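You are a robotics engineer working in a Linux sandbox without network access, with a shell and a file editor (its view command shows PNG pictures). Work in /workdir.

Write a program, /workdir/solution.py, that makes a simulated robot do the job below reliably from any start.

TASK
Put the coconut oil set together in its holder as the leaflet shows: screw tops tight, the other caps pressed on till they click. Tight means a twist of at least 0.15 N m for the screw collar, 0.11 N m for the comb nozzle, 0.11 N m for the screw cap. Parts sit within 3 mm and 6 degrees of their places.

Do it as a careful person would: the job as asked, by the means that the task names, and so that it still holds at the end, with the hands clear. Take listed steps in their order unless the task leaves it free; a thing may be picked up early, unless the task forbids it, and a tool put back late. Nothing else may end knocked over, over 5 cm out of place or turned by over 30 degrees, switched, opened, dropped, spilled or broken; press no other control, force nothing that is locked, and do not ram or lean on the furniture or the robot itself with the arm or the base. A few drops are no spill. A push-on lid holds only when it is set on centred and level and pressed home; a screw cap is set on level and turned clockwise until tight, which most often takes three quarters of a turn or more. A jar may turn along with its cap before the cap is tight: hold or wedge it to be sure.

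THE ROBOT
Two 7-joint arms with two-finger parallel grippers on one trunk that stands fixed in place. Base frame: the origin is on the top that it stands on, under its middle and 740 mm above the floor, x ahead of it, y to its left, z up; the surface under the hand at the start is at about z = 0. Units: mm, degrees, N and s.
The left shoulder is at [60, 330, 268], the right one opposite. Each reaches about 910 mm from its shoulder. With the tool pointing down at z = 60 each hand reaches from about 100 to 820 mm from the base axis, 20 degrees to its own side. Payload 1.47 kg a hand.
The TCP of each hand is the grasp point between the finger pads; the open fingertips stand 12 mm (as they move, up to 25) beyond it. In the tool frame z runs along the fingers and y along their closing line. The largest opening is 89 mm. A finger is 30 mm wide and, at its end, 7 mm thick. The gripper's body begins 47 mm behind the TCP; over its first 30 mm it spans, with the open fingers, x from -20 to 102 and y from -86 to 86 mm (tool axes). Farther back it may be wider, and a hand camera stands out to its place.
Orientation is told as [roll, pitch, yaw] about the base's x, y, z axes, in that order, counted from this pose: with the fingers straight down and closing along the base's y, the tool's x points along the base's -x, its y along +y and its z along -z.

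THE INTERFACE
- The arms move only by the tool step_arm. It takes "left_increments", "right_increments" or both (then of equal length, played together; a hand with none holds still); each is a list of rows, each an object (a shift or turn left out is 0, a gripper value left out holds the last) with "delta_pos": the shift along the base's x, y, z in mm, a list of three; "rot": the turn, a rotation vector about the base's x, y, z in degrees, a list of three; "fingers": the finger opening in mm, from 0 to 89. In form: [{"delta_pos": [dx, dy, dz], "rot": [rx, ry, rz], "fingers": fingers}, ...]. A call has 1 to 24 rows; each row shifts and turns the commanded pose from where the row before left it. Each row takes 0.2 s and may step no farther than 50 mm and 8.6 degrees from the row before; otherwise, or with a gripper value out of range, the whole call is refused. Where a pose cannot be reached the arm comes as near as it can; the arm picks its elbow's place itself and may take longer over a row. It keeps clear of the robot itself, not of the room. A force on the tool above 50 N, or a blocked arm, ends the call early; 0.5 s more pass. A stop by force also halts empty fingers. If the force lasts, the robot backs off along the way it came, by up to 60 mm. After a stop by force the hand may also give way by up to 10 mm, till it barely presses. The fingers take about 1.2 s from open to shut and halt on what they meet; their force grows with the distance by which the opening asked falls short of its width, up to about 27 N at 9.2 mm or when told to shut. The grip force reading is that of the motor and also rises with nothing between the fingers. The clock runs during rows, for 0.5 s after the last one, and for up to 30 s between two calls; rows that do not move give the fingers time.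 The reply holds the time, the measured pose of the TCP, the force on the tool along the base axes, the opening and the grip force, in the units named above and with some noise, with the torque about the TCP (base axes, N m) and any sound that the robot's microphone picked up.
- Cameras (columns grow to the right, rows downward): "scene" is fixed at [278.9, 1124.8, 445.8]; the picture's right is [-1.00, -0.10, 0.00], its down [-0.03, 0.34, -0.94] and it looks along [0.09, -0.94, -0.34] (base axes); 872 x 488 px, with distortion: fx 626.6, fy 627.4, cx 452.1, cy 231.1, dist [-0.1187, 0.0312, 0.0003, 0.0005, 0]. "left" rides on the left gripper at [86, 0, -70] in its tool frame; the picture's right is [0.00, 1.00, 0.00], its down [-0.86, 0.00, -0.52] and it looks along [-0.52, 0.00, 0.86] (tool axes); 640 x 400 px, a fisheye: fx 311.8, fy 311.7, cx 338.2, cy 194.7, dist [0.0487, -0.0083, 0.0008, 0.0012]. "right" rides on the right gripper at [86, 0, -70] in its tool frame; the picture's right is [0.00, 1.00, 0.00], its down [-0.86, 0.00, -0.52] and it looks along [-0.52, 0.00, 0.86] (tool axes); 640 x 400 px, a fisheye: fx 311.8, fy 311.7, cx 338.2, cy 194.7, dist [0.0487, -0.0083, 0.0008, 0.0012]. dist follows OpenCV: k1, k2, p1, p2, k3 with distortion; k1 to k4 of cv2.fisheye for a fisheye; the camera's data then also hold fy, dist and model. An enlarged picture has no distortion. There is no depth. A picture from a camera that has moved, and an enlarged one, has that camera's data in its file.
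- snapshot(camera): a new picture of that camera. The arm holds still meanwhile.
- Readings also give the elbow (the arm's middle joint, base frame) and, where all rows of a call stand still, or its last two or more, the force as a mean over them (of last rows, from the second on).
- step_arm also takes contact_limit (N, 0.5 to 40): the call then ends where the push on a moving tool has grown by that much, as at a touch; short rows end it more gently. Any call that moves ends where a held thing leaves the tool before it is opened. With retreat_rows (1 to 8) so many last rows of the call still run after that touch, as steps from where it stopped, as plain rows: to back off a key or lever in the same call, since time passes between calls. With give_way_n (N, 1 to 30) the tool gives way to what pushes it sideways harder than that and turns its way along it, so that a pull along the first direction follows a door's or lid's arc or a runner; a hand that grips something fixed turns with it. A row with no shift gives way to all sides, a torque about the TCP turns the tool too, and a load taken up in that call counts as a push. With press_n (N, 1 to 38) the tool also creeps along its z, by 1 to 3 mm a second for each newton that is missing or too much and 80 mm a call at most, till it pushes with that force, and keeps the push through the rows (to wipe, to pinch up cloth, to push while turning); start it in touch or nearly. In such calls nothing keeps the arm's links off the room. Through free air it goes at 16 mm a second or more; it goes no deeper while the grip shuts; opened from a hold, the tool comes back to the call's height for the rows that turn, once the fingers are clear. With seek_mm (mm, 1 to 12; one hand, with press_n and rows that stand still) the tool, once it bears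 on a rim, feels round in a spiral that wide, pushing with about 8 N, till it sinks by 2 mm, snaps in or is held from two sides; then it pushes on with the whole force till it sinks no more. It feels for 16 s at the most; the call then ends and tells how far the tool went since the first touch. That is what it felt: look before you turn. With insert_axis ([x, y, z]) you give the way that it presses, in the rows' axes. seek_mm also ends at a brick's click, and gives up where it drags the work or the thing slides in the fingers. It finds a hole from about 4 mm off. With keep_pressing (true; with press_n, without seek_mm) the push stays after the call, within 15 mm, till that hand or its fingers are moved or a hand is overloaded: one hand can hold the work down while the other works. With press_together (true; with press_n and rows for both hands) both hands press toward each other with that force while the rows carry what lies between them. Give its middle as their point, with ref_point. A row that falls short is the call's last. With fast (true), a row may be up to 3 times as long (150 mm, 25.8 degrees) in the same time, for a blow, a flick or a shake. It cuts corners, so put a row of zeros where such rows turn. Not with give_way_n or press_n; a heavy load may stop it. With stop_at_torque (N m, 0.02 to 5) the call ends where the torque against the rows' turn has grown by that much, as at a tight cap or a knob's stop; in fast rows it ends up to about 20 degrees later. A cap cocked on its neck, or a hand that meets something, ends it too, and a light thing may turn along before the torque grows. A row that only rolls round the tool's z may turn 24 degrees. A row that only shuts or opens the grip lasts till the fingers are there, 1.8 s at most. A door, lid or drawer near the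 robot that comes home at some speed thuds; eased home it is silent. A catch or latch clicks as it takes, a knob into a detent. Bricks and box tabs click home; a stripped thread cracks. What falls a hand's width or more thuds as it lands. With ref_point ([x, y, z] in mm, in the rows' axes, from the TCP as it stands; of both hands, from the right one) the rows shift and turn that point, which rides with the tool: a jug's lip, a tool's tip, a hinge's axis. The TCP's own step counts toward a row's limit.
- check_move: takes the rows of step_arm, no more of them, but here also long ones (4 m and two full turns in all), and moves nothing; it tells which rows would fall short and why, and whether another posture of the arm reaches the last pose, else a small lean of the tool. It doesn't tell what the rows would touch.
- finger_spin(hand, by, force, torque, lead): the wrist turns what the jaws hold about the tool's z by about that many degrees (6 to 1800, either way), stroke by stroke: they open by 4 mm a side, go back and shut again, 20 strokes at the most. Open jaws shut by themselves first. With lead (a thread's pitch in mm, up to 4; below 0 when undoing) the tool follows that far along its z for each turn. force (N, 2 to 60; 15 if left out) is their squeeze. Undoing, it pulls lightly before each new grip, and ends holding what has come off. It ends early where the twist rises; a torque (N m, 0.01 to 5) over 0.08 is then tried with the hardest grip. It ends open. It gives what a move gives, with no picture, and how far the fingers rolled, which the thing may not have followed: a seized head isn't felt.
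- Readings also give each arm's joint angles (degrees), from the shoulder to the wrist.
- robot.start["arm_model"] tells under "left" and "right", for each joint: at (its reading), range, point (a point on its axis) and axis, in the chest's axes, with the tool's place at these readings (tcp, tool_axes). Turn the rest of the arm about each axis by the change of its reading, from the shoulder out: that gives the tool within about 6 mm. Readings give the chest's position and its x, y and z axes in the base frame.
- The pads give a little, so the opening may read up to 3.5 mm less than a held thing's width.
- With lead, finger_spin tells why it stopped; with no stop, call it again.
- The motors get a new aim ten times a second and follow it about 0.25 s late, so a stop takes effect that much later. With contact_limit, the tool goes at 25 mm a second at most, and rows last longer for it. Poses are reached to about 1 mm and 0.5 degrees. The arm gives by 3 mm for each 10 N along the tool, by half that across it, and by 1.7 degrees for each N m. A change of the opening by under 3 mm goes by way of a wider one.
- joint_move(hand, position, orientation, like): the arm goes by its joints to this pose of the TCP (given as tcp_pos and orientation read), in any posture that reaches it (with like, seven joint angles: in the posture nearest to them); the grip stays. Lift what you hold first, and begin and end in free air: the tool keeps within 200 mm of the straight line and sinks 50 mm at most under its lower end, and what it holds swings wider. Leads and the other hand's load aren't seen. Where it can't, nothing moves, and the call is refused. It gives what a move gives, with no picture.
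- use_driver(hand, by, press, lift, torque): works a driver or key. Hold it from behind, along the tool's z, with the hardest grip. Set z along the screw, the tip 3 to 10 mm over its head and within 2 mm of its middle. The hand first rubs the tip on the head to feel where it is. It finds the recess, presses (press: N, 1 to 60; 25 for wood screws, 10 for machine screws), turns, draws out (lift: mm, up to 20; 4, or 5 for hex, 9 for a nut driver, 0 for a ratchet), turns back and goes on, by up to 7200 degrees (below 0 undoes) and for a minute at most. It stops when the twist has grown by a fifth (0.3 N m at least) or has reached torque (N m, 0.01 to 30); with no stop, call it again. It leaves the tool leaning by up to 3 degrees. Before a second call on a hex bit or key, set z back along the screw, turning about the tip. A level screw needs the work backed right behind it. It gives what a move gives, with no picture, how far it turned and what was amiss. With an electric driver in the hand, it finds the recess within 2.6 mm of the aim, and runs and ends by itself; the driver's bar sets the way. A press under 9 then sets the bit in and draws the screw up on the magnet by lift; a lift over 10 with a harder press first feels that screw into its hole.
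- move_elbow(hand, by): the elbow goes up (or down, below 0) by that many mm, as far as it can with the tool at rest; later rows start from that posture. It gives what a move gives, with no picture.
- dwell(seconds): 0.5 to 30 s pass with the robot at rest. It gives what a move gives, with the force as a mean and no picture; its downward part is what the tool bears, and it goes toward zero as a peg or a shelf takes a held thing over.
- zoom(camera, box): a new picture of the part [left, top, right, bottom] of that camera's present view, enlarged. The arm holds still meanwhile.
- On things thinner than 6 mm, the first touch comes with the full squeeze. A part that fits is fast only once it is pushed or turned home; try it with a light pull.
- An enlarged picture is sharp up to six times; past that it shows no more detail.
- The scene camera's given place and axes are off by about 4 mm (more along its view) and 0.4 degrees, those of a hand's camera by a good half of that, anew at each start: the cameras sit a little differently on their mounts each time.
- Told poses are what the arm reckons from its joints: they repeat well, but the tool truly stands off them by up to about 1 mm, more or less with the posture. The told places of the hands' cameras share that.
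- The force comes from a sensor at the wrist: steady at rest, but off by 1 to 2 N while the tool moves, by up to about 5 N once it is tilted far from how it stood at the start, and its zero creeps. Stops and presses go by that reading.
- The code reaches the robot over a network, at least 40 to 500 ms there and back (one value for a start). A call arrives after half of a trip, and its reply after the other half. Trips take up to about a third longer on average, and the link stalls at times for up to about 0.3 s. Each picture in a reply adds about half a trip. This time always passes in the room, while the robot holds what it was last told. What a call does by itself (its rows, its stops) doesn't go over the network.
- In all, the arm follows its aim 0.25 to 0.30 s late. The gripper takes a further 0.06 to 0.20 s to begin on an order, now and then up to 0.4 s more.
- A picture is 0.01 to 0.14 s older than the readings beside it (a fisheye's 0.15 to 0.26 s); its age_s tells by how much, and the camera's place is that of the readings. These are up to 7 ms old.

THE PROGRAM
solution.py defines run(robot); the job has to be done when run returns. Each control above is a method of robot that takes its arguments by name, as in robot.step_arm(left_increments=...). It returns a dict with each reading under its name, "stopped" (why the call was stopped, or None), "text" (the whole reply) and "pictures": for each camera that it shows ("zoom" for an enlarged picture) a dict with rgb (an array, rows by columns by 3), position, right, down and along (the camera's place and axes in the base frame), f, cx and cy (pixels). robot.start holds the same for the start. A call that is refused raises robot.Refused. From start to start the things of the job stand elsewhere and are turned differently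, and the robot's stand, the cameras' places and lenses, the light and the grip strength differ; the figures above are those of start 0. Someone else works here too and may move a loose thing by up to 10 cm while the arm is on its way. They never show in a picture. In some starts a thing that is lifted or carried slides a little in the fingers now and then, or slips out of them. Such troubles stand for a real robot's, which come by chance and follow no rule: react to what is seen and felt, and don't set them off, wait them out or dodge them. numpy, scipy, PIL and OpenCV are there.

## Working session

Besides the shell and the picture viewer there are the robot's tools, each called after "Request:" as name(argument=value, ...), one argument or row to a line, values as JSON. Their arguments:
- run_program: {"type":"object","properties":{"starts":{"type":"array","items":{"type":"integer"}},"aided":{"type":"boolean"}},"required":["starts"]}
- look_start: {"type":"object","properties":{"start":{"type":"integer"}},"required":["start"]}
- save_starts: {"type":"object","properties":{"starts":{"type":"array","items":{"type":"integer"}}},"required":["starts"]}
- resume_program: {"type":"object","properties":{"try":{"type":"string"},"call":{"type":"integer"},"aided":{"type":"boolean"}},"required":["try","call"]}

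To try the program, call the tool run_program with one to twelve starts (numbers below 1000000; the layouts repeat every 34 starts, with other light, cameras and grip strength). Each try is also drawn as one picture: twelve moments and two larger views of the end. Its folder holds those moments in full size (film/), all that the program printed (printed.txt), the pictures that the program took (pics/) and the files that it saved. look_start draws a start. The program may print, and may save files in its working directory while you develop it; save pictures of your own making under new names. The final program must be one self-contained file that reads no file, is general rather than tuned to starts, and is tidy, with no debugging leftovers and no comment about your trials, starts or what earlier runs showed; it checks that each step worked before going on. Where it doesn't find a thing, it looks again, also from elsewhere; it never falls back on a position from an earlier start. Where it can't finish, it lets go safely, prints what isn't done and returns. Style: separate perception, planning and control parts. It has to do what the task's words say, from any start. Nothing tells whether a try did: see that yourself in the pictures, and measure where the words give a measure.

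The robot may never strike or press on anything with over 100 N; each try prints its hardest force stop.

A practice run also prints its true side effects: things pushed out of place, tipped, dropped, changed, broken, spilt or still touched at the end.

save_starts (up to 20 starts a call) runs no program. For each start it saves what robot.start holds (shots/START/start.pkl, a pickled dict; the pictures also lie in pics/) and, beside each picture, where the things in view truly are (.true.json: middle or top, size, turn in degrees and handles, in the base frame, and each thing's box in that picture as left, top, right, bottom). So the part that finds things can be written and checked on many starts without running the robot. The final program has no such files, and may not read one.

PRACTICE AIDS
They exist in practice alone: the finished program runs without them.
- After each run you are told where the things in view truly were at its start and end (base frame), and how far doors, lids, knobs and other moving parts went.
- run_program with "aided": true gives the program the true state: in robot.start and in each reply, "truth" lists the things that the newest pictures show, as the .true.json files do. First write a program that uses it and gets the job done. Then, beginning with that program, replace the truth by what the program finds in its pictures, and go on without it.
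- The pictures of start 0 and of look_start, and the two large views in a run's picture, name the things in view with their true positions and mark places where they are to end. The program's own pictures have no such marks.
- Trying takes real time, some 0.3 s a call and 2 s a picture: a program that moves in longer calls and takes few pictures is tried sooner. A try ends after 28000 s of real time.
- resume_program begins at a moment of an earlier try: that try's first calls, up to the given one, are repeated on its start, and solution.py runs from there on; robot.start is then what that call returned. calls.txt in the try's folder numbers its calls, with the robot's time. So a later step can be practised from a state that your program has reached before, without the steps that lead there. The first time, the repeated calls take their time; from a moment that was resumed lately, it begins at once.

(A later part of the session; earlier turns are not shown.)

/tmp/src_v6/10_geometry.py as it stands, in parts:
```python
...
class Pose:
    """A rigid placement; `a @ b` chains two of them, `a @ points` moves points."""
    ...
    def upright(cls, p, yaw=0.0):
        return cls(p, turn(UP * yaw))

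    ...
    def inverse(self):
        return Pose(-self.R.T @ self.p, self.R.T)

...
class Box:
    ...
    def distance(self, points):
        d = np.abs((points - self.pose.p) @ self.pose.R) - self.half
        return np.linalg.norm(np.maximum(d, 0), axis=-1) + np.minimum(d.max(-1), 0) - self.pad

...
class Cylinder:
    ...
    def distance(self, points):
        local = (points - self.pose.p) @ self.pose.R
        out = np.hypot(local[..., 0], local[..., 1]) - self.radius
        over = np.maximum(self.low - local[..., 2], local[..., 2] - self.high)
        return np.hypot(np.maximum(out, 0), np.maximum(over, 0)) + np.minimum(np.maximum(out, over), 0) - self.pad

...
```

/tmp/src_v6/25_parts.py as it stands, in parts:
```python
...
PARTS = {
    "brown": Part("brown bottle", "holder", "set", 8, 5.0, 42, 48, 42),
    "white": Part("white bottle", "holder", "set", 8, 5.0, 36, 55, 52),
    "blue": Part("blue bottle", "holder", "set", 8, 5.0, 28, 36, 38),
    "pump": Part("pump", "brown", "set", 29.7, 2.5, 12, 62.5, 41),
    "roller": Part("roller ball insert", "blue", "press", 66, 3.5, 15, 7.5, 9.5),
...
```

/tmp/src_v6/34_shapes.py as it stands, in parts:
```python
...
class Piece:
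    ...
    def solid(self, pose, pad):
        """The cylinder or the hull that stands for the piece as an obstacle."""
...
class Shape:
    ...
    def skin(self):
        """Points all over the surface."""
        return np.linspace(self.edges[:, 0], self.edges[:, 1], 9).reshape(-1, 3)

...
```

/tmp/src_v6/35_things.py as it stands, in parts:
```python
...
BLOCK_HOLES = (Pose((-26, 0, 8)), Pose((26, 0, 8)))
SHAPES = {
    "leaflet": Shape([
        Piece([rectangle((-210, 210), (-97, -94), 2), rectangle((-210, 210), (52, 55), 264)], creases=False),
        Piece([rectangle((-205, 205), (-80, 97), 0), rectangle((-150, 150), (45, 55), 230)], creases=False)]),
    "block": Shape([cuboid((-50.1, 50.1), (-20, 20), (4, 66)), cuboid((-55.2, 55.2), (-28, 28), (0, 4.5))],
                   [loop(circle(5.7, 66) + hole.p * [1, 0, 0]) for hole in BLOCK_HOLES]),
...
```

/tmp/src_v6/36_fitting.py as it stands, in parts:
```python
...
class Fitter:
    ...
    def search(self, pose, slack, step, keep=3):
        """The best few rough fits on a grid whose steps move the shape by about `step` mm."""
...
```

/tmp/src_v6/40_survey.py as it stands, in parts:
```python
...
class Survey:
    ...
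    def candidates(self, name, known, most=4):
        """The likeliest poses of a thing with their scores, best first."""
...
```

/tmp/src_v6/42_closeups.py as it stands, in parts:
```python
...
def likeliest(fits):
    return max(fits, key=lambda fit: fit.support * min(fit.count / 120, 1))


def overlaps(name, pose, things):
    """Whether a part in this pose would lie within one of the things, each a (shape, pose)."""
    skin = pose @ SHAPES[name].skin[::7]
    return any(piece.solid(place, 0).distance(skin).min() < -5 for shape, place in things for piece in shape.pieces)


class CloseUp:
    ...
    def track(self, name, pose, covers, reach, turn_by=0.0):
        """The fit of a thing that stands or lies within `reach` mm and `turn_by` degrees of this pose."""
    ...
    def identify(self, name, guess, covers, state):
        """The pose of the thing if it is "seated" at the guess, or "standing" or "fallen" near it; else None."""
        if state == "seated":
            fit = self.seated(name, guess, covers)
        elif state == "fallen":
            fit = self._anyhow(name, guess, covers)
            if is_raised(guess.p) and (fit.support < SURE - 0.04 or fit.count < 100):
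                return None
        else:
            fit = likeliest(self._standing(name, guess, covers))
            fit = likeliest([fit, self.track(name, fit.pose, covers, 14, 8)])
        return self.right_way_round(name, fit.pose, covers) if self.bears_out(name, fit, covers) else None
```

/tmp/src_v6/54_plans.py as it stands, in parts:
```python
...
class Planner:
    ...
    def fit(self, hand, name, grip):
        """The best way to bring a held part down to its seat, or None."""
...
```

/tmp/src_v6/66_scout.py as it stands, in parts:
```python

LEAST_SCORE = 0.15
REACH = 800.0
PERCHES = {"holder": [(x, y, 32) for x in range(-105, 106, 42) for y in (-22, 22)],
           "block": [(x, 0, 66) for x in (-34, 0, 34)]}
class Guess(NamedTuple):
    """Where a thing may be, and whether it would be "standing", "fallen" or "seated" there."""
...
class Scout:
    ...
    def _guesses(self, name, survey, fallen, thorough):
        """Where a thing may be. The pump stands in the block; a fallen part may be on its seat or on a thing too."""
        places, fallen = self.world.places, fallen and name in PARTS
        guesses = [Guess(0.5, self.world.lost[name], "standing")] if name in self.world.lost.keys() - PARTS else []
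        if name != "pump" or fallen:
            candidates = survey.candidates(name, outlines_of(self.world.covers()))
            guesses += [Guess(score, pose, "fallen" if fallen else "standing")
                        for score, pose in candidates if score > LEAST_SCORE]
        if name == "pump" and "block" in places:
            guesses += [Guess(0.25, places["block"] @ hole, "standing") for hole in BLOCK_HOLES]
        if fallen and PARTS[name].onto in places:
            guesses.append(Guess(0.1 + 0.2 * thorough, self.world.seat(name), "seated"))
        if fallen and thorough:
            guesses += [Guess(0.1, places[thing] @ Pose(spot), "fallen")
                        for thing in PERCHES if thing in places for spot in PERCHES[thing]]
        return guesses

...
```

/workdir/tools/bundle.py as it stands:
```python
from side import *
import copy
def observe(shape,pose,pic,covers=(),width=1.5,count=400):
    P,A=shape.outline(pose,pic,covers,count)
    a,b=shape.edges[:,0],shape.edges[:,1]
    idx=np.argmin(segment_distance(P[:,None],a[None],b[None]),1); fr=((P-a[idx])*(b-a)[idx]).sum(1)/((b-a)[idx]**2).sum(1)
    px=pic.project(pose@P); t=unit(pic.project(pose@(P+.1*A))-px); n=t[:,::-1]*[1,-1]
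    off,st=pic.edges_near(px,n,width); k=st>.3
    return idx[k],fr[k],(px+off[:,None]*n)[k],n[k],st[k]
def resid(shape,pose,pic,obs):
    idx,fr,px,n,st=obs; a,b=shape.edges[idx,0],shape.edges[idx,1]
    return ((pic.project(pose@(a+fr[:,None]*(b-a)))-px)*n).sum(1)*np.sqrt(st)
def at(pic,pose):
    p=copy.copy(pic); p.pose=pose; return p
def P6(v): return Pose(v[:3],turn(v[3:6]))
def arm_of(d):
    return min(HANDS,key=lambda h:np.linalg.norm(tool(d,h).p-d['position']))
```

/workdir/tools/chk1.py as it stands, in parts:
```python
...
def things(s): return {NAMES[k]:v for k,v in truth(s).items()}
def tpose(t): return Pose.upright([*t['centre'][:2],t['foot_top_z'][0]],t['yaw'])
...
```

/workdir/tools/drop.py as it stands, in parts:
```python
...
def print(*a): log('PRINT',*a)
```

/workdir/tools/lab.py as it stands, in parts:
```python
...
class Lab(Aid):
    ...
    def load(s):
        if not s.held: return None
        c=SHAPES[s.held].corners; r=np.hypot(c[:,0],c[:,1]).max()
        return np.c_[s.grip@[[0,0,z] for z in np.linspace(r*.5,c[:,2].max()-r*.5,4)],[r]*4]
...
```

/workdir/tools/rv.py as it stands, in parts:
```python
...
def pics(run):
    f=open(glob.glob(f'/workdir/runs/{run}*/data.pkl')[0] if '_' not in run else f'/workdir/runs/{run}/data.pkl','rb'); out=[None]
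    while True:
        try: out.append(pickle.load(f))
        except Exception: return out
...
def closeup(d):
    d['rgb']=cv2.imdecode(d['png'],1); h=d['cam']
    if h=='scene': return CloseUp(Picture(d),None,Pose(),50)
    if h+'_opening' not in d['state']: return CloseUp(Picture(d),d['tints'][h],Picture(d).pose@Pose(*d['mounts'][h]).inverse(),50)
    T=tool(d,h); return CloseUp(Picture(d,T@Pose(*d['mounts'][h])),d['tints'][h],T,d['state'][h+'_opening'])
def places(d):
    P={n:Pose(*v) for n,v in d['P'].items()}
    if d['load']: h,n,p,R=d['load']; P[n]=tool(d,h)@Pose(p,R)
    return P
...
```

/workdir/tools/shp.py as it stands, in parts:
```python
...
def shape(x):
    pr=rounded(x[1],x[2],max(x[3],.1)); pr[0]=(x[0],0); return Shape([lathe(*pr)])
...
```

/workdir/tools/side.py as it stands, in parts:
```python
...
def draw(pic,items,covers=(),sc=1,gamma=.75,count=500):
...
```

```bash
cd /workdir; rm -f view/a.png; S=0.8 C=2 python3 tools/rv.py 051_start229 6:holder 1:holder; for f in runs/0[34]*/log.txt; do grep -m1 "cand holder" $f | awk '{print $3,$4,$5}'; done | sort | awk '{printf "%s | ", $0}'; echo; for f in runs/0[34]*/log.txt; do grep -m1 "cand block" $f | awk '{print $3,$4}'; done | sort | awk '{printf "%s | ", $0}'; echo;  grep -h "bears holder\|bears block" runs/0[34]*/log.txt | awk '{print $2,$4,$6}' | sort | awk '{printf "%s | ", $0}' | cut -c1-3500
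```

```text
0.42(11) 0.33(112) 0.26(458) | 0.43(3) 0.30(36) 0.27(482) | 0.53(8) 0.39(95) 0.19(270) | 0.58(6) 0.32(111) 0.31(480) | 0.64(4) 0.49(369) 0.32(140) | 0.66(2) 0.46(344) 0.46(276) | 0.66(8) 0.29(75) 0.28(78) | 0.66(8) 0.29(75) 0.28(78) | 0.68(17) 0.40(202) 0.37(89) | 0.68(17) 0.40(202) 0.37(89) | 0.68(7) 0.59(55) 0.48(111) | 0.69(2) 0.36(119) 0.29(93) | 0.69(2) 0.36(119) 0.29(93) | 0.69(2) 0.36(119) 0.29(93) | 0.69(3) 0.61(47) 0.37(90) | 0.69(5) 0.29(107) 0.21(438) | 0.69(6) 0.20(315) 0.19(278) | 0.71(2) 0.38(123) 0.35(361) | 0.71(6) 0.32(132) 0.26(301) | 0.72(5) 0.25(304) 0.24(67) | 0.72(5) 0.25(304) 0.24(80) | 0.73(0) 0.27(71) 0.27(69) | 0.73(3) 0.32(241) 0.31(131) | 0.73(3) 0.56(210) 0.44(67) | 0.74(2) 0.38(133) 0.33(79) | 0.74(3) 0.38(200) 0.25(242) | 0.75(2) 0.38(414) 0.24(121) | 0.75(3) 0.32(133) 0.32(270) | 0.75(3) 0.32(133) 0.32(270) | 0.75(4) 0.30(320) 0.19(470) | 0.75(4) 0.30(320) 0.19(470) | 0.75(5) 0.35(262) 0.22(112) | 0.75(5) 0.35(262) 0.22(115) | 0.75(5) 0.35(262) 0.22(115) | 0.76(1) 0.29(118) 0.22(115) | 0.76(2) 0.38(104) 0.29(527) | 0.76(4) 0.29(310) 0.29(346) | 0.77(2) 0.35(110) 0.28(255) | 0.78(2) 0.28(121) 0.21(118) | 0.78(2) 0.71(51) 0.63(131) | 0.78(5) 0.22(371) 0.21(355) | 0.79(2) 0.30(331) 0.19(476) | 0.79(5) 0.73(41) 0.31(133) | 0.80(1) 0.25(111) 0.19(318) | 0.81(2) 0.23(117) 0.22(85) | 0.81(2) 0.35(103) 0.25(384) | 0.82(1) 0.49(215) 0.35(124) | 0.82(2) 0.27(522) 0.22(367) | 0.82(2) 0.30(124) 0.19(336) | 0.82(3) 0.34(112) 0.27(122) | 0.82(3) 0.34(112) 0.27(122) | 0.82(4) 0.22(87) 0.21(360) | 0.82(5) 0.37(494) 0.36(459) | 0.82(6) 0.30(334) 0.24(121) | 0.83(3) 0.31(119) 0.29(423) | 0.83(4) 0.49(216) 0.36(125) | 0.83(5) 0.31(119) 0.28(423) | 0.83(5) 0.31(500) 0.26(577) | 0.84(3) 0.31(118) 0.29(423) | 0.84(4) 0.33(294) 0.28(135) | 0.84(4) 0.36(568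) 0.31(249) | 0.85(0) 0.30(134) 0.29(318) | 0.85(2) 0.28(390) 0.28(351) | 0.85(3) 0.20(460) 0.19(112) | 0.85(5) 0.29(728) 0.27(680) | 0.86(2) 0.42(130) 0.37(307) | 0.88(1) 0.50(235) 0.41(535) | 0.89(5) 0.39(234) 0.36(341) | 0.89(5) 0.39(234) 0.36(341) | 0.90(1) 0.25(813) 0.22(753) | 0.91(2) 0.56(504) 0.22(245) | 0.91(4) 0.34(573) 0.18(280) | 0.94(3) 0.38(459) 0.31(426) | 0.96(1) 0.35(485) 0.30(724) | 
0.57(51) 0.56(25) | 0.61(59) 0.60(26) | 0.62(19) 0.60(55) | 0.63(38) 0.63(43) | 0.64(14) 0.62(50) | 0.64(40) 0.62(7) | 0.64(50) 0.62(40) | 0.64(50) 0.62(40) | 0.64(56) 0.60(19) | 0.64(56) 0.60(19) | 0.65(12) 0.62(49) | 0.65(12) 0.62(49) | 0.65(33) 0.64(48) | 0.65(33) 0.64(48) | 0.65(48) 0.63(27) | 0.65(50) 0.54(934) | 0.66(25) 0.43(938) | 0.66(34) 0.62(9) | 0.66(35) 0.37(461) | 0.66(41) 0.66(20) | 0.66(50) 0.63(28) | 0.66(51) 0.63(37) | 0.66(51) 0.64(43) | 0.66(54) 0.65(19) | 0.66(54) 0.65(19) | 0.66(54) 0.65(19) | 0.66(56) 0.64(30) | 0.66(61) 0.65(25) | 0.66(66) 0.66(14) | 0.67(20) 0.64(72) | 0.67(28) 0.55(488) | 0.67(29) 0.43(486) | 0.67(34) 0.66(11) | 0.67(4) 0.66(24) | 0.67(46) 0.66(27) | 0.67(60) 0.55(13) | 0.67(63) 0.67(63) | 0.67(69) 0.59(28) | 0.68(22) 0.66(33) | 0.68(45) 0.64(13) | 0.69(27) 0.32(447) | 0.69(31) 0.41(586) | 0.69(35) 0.63(29) | 0.69(47) 0.67(24) | 0.70(28) 0.41(456) | 0.70(28) 0.41(456) | 0.70(34) 0.43(943) | 0.70(35) 0.66(38) | 0.70(35) 0.66(38) | 0.70(83) 0.60(42) | 0.71(1) 0.69(28) | 0.71(11) 0.60(82) | 0.71(24) 0.66(5) | 0.71(25) 0.38(441) | 0.71(26) 0.39(577) | 0.71(26) 0.51(568) | 0.71(27) 0.51(585) | 0.71(27) 0.51(585) | 0.71(27) 0.51(585) | 0.71(29) 0.19(333) | 0.72(24) 0.40(449) | 0.72(25) 0.36(446) | 0.72(26) 0.51(568) | 0.72(28) 0.36(590) | 0.72(28) 0.36(590) | 0.72(28) 0.41(585) | 0.72(30) 0.51(587) | 0.73(24) 0.32(568) | 0.73(27) 0.35(456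) | 0.73(27) 0.36(448) | 0.74(25) 0.42(456) | 0.74(26) 0.52(580) | 0.74(28) 0.58(550) | 0.76(27) 0.41(448) | 
block False 0.09/217 | block False 0.10/222 | block False 0.12/208 | block False 0.12/216 | block False 0.13/201 | block False 0.13/212 | block False 0.15/219 | block False 0.16/255 | block False 0.18/228 | block False 0.19/225 | block False 0.21/222 | block False 0.22/187 | block False 0.26/217 | block False 0.32/232 | block False 0.38/226 | block False 0.47/208 | block False 0.53/110 | block False 0.54/225 | block False 0.54/227 | block False 0.55/224 | block True 0.56/225 | block True 0.58/206 | block True 0.58/224 | block True 0.59/204 | block True 0.59/206 | block True 0.60/167 | block True 0.60/215 | block True 0.60/216 | block True 0.60/217 | block True 0.60/227 | block True 0.61/219 | block True 0.61/227 | block True 0.61/227 | block True 0.61/229 | block True 0.62/213 | block True 0.62/213 | block True 0.62/226 | block True 0.63/227 | block True 0.64/213 | block True 0.64/224 | block True 0.65/201 | block True 0.65/203 | block True 0.65/218 | block True 0.65/219 | block True 0.65/222 | block True 0.65/226 | block True 0.66/213 | block True 0.66/222 | block True 0.66/224 | block True 0.66/227 | block True 0.66/228 | block True 0.68/206 | block True 0.68/211 | block True 0.68/222 | block True 0.68/223 | block True 0.68/224 | block True 0.68/226 | block True 0.69/212 | block True 0.69/213 | block True 0.69/215 | block True 0.69/225 | block True 0.69/227 | block True 0.69/227 | block True 0.70/216 | block True 0.70/227 | block True 0.70/227 | block True 0.70/227 | block True 0.70/233 | block True 0.70/264 | block True 0.71/226 | block True 0.71/226 | block True 0.72/217 | block True 0.72/228 | block True 0.73/227 | block True 0.74/216 | block True 0.74/222 |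 block True 0.74/226 | block True 0.74/227 | block True 0.75/238 | block True 0.75/245 | block True 0.76/212 | block True 0.76/223 | block True 0.76/228 | block True 0.76/238 | block True 0.76/245 | block True 0.76/267 | block True 0.77/227 | block True 0.78/238 | block True 0.79/238 | block True 0.79/239 | block True 0.79/243 | block True 0.80/238 | block True 0.80/238 | block True 0.80/238 | block True 0.81/238 | block True 0.81/238 | block True 0.83/238 | holder False 0.05/300 | holder False 0.08/267 | holder False 0.08/275 | holder False 0.12/299 | holder False 0.13/300 | holder False 0.13/98 | holder False 0.16/250 | holder False 0.16/300 | holder False 0.16/300 | holder False 0.17/300 | holder False 0.17/300 | holder False 0.17/300 | holder False 0.19/278 | holder False 0.19/300 | holder False 0.20/300 | holder False 0.20/300 | holder False 0.20/300 | holder False 0.22/300 | holder False 0.26/300 | holder False 0.28/258 | holder False 0.43/117 | holder False 0.44/167 | holder False 0.46/102 | holder False 0.51/104 | holder True 0.64/300 | holder True 0.69/300 | holder True 0.70/300 | holder True 0.71/300 | holder True 0.72/201 | holder True 0.74/291 | holder True 0.74/300 | holder True 0.74/300 | holder True 0.75/300 | holder True 0.75/300 | holder True 0.75/300 | holder True 0.76/300 | holder True 0.77/300 | holder True 0.78/300 | holder True 0.78/300 | holder True 0.78/300 | holder True 0.79/300 | holder True 0.80/300 | holder True 0.80/300 | holder True 0.80/300 | holder True 0.80/300 | holder True 0.81/300 | holder True 0.81/300 | holder True 0.81/300 | holder True 0.81/300 | holder True 0.82/197 | holder True 0.82/300 | holder True 0.82/300 | holder True 0.83/300 | holder True 0.83/300 | holder True 0.83/300 | holder True 0.83/300 | holder True 0.83/300 | holder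 True Traceback (most recent call last):
  File "/workdir/tools/rv.py", line 25, in <module>
    ims.append(draw(v.picture,[(SHAPES[n.strip('!')],tp(d,n[:-1]) if n[-1]=='!' else P[n]) for n in names.split(',') if n],v.hand,count=150)); labs.append(a)
                                                                                     ~^^^
KeyError: 'holder'
```

```bash
cd /workdir; rm -f view/a.png; python3 - <<'E'
import sys; sys.path.insert(0,'/workdir/tools'); from ed import *
sub('src/66_scout.py','''            guesses += [Guess(score, pose, "fallen" if fallen else "standing")
                        for score, pose in candidates if score > LEAST_SCORE]
''','''            least = LEAST_SCORE if name in PARTS or thorough else max(RIVAL_SHARE * candidates[0][0], LEAST_SCORE)
            guesses += [Guess(score, pose, "fallen" if fallen else "standing")
                        for score, pose in candidates if score > least]
''')
sub('src/66_scout.py','''LEAST_SCORE = 0.15
''','''LEAST_SCORE = 0.15
RIVAL_SHARE = 0.6
''')
sub('src/42_closeups.py','''            fit = likeliest([fit, self.track(name, fit.pose, covers, 14, 8)])
        return self.right_way_round''','''            fit = likeliest([fit, self.track(name, fit.pose, covers, 14, 8)])
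            if overlaps(name, fit.pose, [cover for cover in covers if cover[0] is SHAPES["leaflet"]]):
                return None
        return self.right_way_round''')
sub('src/42_closeups.py','''    """Whether a part in this pose would lie within one of the things, each a (shape, pose)."""''','''    """Whether something in this pose would lie within one of the things, each a (shape, pose)."""''')
E
python3 tools/build.py; cat > /tmp/u2.py <<'E'
import sys; sys.path.insert(0,'/workdir/tools')
from rv import *
D=pics('051_start229'); P=places(D[-1]); v=closeup(D[6])
cv2.imwrite('/workdir/view/a.png',draw(v.picture,[(SHAPES['holder'],P['holder'])],v.hand,count=300))
print(overlaps('holder',P['holder'],[(SHAPES['leaflet'],P['leaflet'])]), v.identify('holder',Pose.upright([448,-4,0],85),[(SHAPES['leaflet'],P['leaflet'])],'standing'))
from chk1 import *
out=[]
for s in LAYOUTS:
    T={n:tpose(t) for n,t in things(s).items()}
    if 'leaflet' not in T: continue
    T['block']=T['pump']@BLOCK_HOLES[0].inverse()
    d={n:min(pc.solid(T['leaflet'],0).distance(p@SHAPES[n].skin[::7]).min() for pc in SHAPES['leaflet'].pieces) for n,p in T.items() if n!='leaflet'}
    n=min(d,key=d.get); out.append(f'{s}:{n}{d[n]:.0f}')
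print(*out)
E
python3 /tmp/u2.py
```

```text
2824 lines
True None
0:roller33 1:button57 2:collar50 3:tip50 5:holder30 6:holder22 7:brown30 8:holder14 9:roller67 10:block46 11:collar58 12:blue30 13:blue33 14:collar40 15:roller63 16:brown45 17:holder33 18:hood42 19:button32 20:holder64 21:collar47 22:tip66 23:tip45 24:block66 25:button31 26:white25 27:blue24 28:holder12 29:blue13 30:white33 31:nozzle36 32:button38 33:collar33
```

View /workdir/view/a.png

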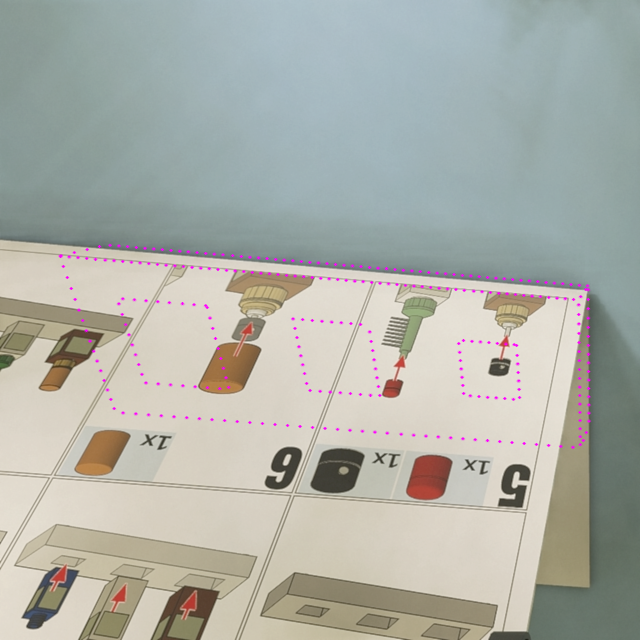

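```bash
cd /workdir; grep -h "fit leaflet" runs/0[34]*/log.txt | sed 's/.*sup/sup/; s/d\[.*true/true/' | sort -u | awk '{printf "%s | ", $0}' | cut -c1-4000; echo; grep -h "bears .* True" runs/0[34]*/log.txt | grep true | python3 -c "
import sys,re
for l in sys.stdin:
    v=[float(x) for x in re.search(r'true\[([^\]]*)\]',l).group(1).split()]
    if (v[0]**2+v[1]**2)**.5>12 and ' tilt 0 ' in l: print(l.strip()[:170])
" | head -30
```

```text
sup 0.33/513 d[ 15.7 -13.7   0. ] r[0.  0.  0.7] | sup 0.34/524 d[12.9  1.7  0. ] r[0.  0.  0.9] | sup 0.34/531 d[-3.8 -6.1  0. ] r[0.  0.  0.3] | sup 0.34/538 d[  5.1 -12.5   0. ] r[ 0.   0.  -3.4] | sup 0.37/473 d[ 7.2  4.3 -0. ] r[0.  0.  1.2] | sup 0.37/494 d[ 0.1 -2.7  0. ] r[ 0.   0.  -1.5] | sup 0.37/498 d[-1.3  1.9  0. ] r[ 0.   0.  -1.6] | sup 0.38/478 d[-3.   9.2  0. ] r[ 0.   0.  -0.1] | sup 0.38/528 d[-1.7  5.5  0. ] r[ 0.   0.  -0.1] | sup 0.39/518 d[9.2 4.  0. ] r[0.  0.  1.1] | sup 0.41/483 d[ 5.1 -0.5  0. ] r[ 0.   0.  -1.5] | sup 0.42/480 d[-1.7  4.2  0. ] r[ 0.   0.  -0.9] | sup 0.42/497 d[0.1 0.8 0. ] r[ 0.   0.  -0.7] | sup 0.42/503 d[ 6.7 -8.   0. ] r[0.  0.  2.1] | sup 0.43/479 d[ 2.6  4.4 -0. ] r[0.  0.  2.7] | sup 0.43/491 d[2.6 4.4 0. ] r[0.  0.  2.7] | sup 0.43/521 d[0.1 0.6 0. ] r[ 0.   0.  -0.7] | sup 0.44/468 d[ 2.1 -0.4  0. ] r[ 0.   0.  -2.6] | sup 0.45/463 d[8.4 2.9 0. ] r[0.  0.  1.2] | sup 0.45/516 d[13.4 -8.4  0. ] r[0.  0.  0.5] | sup 0.45/551 d[-0.1 -1.2  0. ] r[ 0.   0.  -0.7] | sup 0.46/477 d[2.5 2.3 0. ] r[ 0.   0.  -0.6] | sup 0.46/498 d[1.4 2.8 0. ] r[0.  0.  1.5] | sup 0.46/509 d[-0.9 -3.4 -0. ] r[0.  0.  2.1] | sup 0.47/470 d[-0.4  4.   0. ] r[ 0.   0.  -0.4] | sup 0.47/478 d[-2.1 -7.1  0. ] r[0.  0.  1.5] | sup 0.47/519 d[18.7 11.9  0. ] r[0.  0.  0.9] | sup 0.48/498 d[2.6 5.4 0. ] r[ 0.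   0.  -1.1] | sup 0.48/499 d[8.4 2.8 0. ] r[0.  0.  1.1] | sup 0.48/519 d[ 4.  -4.4  0. ] r[ 0.   0.  -0.4] | sup 0.48/527 d[2.6 5.4 0. ] r[ 0.   0.  -1.1] | sup 0.48/553 d[ 4.1 -4.5 -0. ] r[ 0.   0.  -0.3] | sup 0.49/478 d[10.4 -3.3  0. ] r[0.  0.  0.5] | sup 0.49/500 d[16.1  3.9  0. ] r[0.  0.  2.2] | sup 0.49/538 d[-2.5 -8.4  0. ] r[0.  0.  2.4] | sup 0.50/475 d[2.  0.4 0. ] r[0.  0.  0.7] | sup 0.50/488 d[ 1.8 -0.8  0. ] r[ 0.   0.  -0.6] | sup 0.50/503 d[ 2.5 -0.5  0. ] r[0. 0. 1.] | sup 0.50/519 d[ 2.7 -3.2  0. ] r[0.  0.  0.4] | sup 0.50/536 d[ -9.9 -13.    0. ] r[0.  0.  1.5] | sup 0.51/505 d[ 4.4 -1.8  0. ] r[0.  0.  0.7] | sup 0.51/505 d[4.  4.5 0. ] r[ 0.   0.  -3.2] | sup 0.51/527 d[ 4.3 -1.8  0. ] r[0.  0.  0.8] | sup 0.52/481 d[ 5.5 -6.3  0. ] r[ 0.   0.  -1.2] | sup 0.53/490 d[10.5  5.7  0. ] r[ 0.   0.  -2.7] | sup 0.53/524 d[ 4.7 -1.4  0. ] r[0.  0.  1.4] | sup 0.53/543 d[11.8  2.5  0. ] r[0.  0.  0.1] | sup 0.54/497 d[ 6.3 -2.8  0. ] r[0.  0.  0.2] | sup 0.54/509 d[0.8 1.3 0. ] r[ 0.   0.  -1.7] | sup 0.55/516 d[ 8.1 -3.5  0. ] r[ 0.   0.  -1.6] | sup 0.55/517 d[ 2.8  3.6 -0. ] r[ 0.   0.  -1.3] | sup 0.56/485 d[ 7.6 -5.   0. ] r[0. 0. 2.] | sup 0.56/503 d[ 8.4 -4.3  0. ] r[ 0.   0.  -1.6] | sup 0.57/485 d[ 4.3 -3.1  0. ] r[ 0.   0.  -0.6] | sup 0.58/507 d[5.6 1.  0. ] r[ 0.   0.  -0.9] | sup 0.58/512 d[1.7 1.8 0. ] r[0.  0.  1.9] | sup 0.59/501 d[ 3.3 -3.3  0. ] r[0.  0.  2.2] | sup 0.59/502 d[6.9 4.1 0. ] r[0.  0.  0.1] | sup 0.59/577 d[2.2 2.  0. ] r[0.  0.  2.3] | sup 0.61/510 d[ 2.8 -4.2  0. ] r[0.  0.  0.1] | sup 0.61/510 d[ 3.4 -2.2  0. ] r[ 0.   0.  -0.5] | sup 0.61/516 d[ 1.8 -2.   0. ] r[0.  0.  0.8] | sup 0.64/489 d[-0.2  3.8  0. ] r[0.  0.  1.7] | sup 0.64/508 d[ 1.8 -5.   0. ] r[0. 0. 3.] | sup 0.65/446 d[ 3.8 -0.1  0. ] r[0.  0.  0.8] | sup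 0.65/517 d[4.4 1.6 0. ] r[ 0.   0.  -0.5] | sup 0.65/535 d[ 3.6 -3.1  0. ] r[0.  0.  2.5] | sup 0.70/485 d[1.5 1.3 0. ] r[0.  0.  0.3] | 

bears brown identify<_examine<search True sup 0.43/274 col 0.44 tilt 0 at[118.7  56.2   0. ] true[-11.3  -5.8   0. ] 0.7
bears brown identify<_examine<search True sup 0.43/274 col 0.43 tilt 0 at[119.3  55.6   0. ] true[-10.7  -6.4   0. ] 0.8
bears brown identify<_examine<search True sup 0.43/274 col 0.43 tilt 0 at[118.8  55.9   0. ] true[-11.2  -6.1   0. ] 0.7
bears brown identify<_examine<search True sup 0.43/274 col 0.43 tilt 0 at[118.5  55.7   0. ] true[-11.5  -6.3   0. ] 0.7
bears cap identify<_examine<search True sup 0.60/212 col 0.57 tilt 0 at[291.1 221.1  32. ] true[31.1 55.1 -0. ]
bears cap identify<_examine<search True sup 0.61/78 col 1.00 tilt 0 at[344.6  44.5   0. ] true[195.6 -45.5   0. ]
bears cap identify<_examine<search True sup 0.45/300 col 0.21 tilt 0 at[365.  -71.9   0. ] true[1580.   260.1  740. ]
bears cap identify<_examine<search True sup 0.50/300 col 0.53 tilt 0 at[ 472.1 -491.1    0. ] true[1687.1 -159.1  740. ]
```

```bash
cd /workdir; cat > /tmp/u3.py <<'E'
import sys; sys.path.insert(0,'/workdir/tools')
from rv import *
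from chk1 import things, tpose
out=[]
for f in sorted(glob.glob('/workdir/runs/0[345]*/data.pkl')):
    s=int(f.split('start')[1].split('/')[0])%34; fh=open(f,'rb')
    try:
        for k in range(8): d=pickle.load(fh)
        P=Pose(*d['P']['leaflet']); T=tpose(things(s)['leaflet'])
    except Exception as e: continue
    e=(T.inverse()@P); out.append((np.abs(e.p[:2]).max(),s,e.p[:2].round(1),round(e.yaw,1)))
out.sort(key=lambda o:-o[0]); print(len(out)); [print(o[1:]) for o in out[:8]]
E
python3 /tmp/u3.py
```

```text
75
(32, array([12.3, -0.5]), -1.3)
(9, array([ 7.7, 10.1]), -0.4)
(10, array([ 9.9, -0.3]), -0.1)
(1, array([-9.4,  2.8]), 0.9)
(31, array([7.4, 1. ]), -0.5)
(7, array([-1.2, -7.2]), 0.6)
(7, array([-1.2, -7.2]), 0.6)
(19, array([-6.6,  2.4]), -0.1)
```

```bash
cd /workdir; grep -n -i -A12 "def leaflet" src/35_things.py; grep -n "leaflet" src/35_things.py; grep -n -B2 -A8 "class Fit(" src/36_fitting.py; cat >> /tmp/u2.py <<'E'
print([ (pc.solid(P['leaflet'],0).distance(P['holder']@SHAPES['holder'].skin[::7]).min(), pc.solid(P['leaflet'],0).distance(P['holder']@SHAPES['holder'].middle)) for pc in SHAPES['leaflet'].pieces])
E
python3 /tmp/u2.py | tail -1
```

```text
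63:    "leaflet": Shape([
[(np.float64(-0.2460667122530822), np.float64(23.983930426156576)), (np.float64(-31.999999999999996), np.float64(-11.296837346633083))]
```

```bash
cd /workdir; python3 - <<'E'
import sys; sys.path.insert(0,'/workdir/tools'); from ed import *
f='src/42_closeups.py'
sub(f,'''def overlaps(name, pose, things):
    """Whether something in this pose would lie within one of the things, each a (shape, pose)."""
    skin = pose @ SHAPES[name].skin[::7]
    return any(piece.solid(place, 0).distance(skin).min() < -5 for shape, place in things for piece in shape.pieces)
''','''def overlaps(name, pose, things, depth=5.0):
    """Whether something in this pose would lie so deep within one of the things, each a (shape, pose)."""
    skin = pose @ SHAPES[name].skin[::7]
    return any(piece.solid(place, 0).distance(skin).min() < -depth for shape, place in things for piece in shape.pieces)
''')
sub(f,'''cover[0] is SHAPES["leaflet"]]):''','''cover[0] is SHAPES["leaflet"]], 15):''')
E
awk 'length>120' src/*.py; python3 tools/build.py; python3 /tmp/u2.py | head -1
```

```text
2824 lines
True None
```

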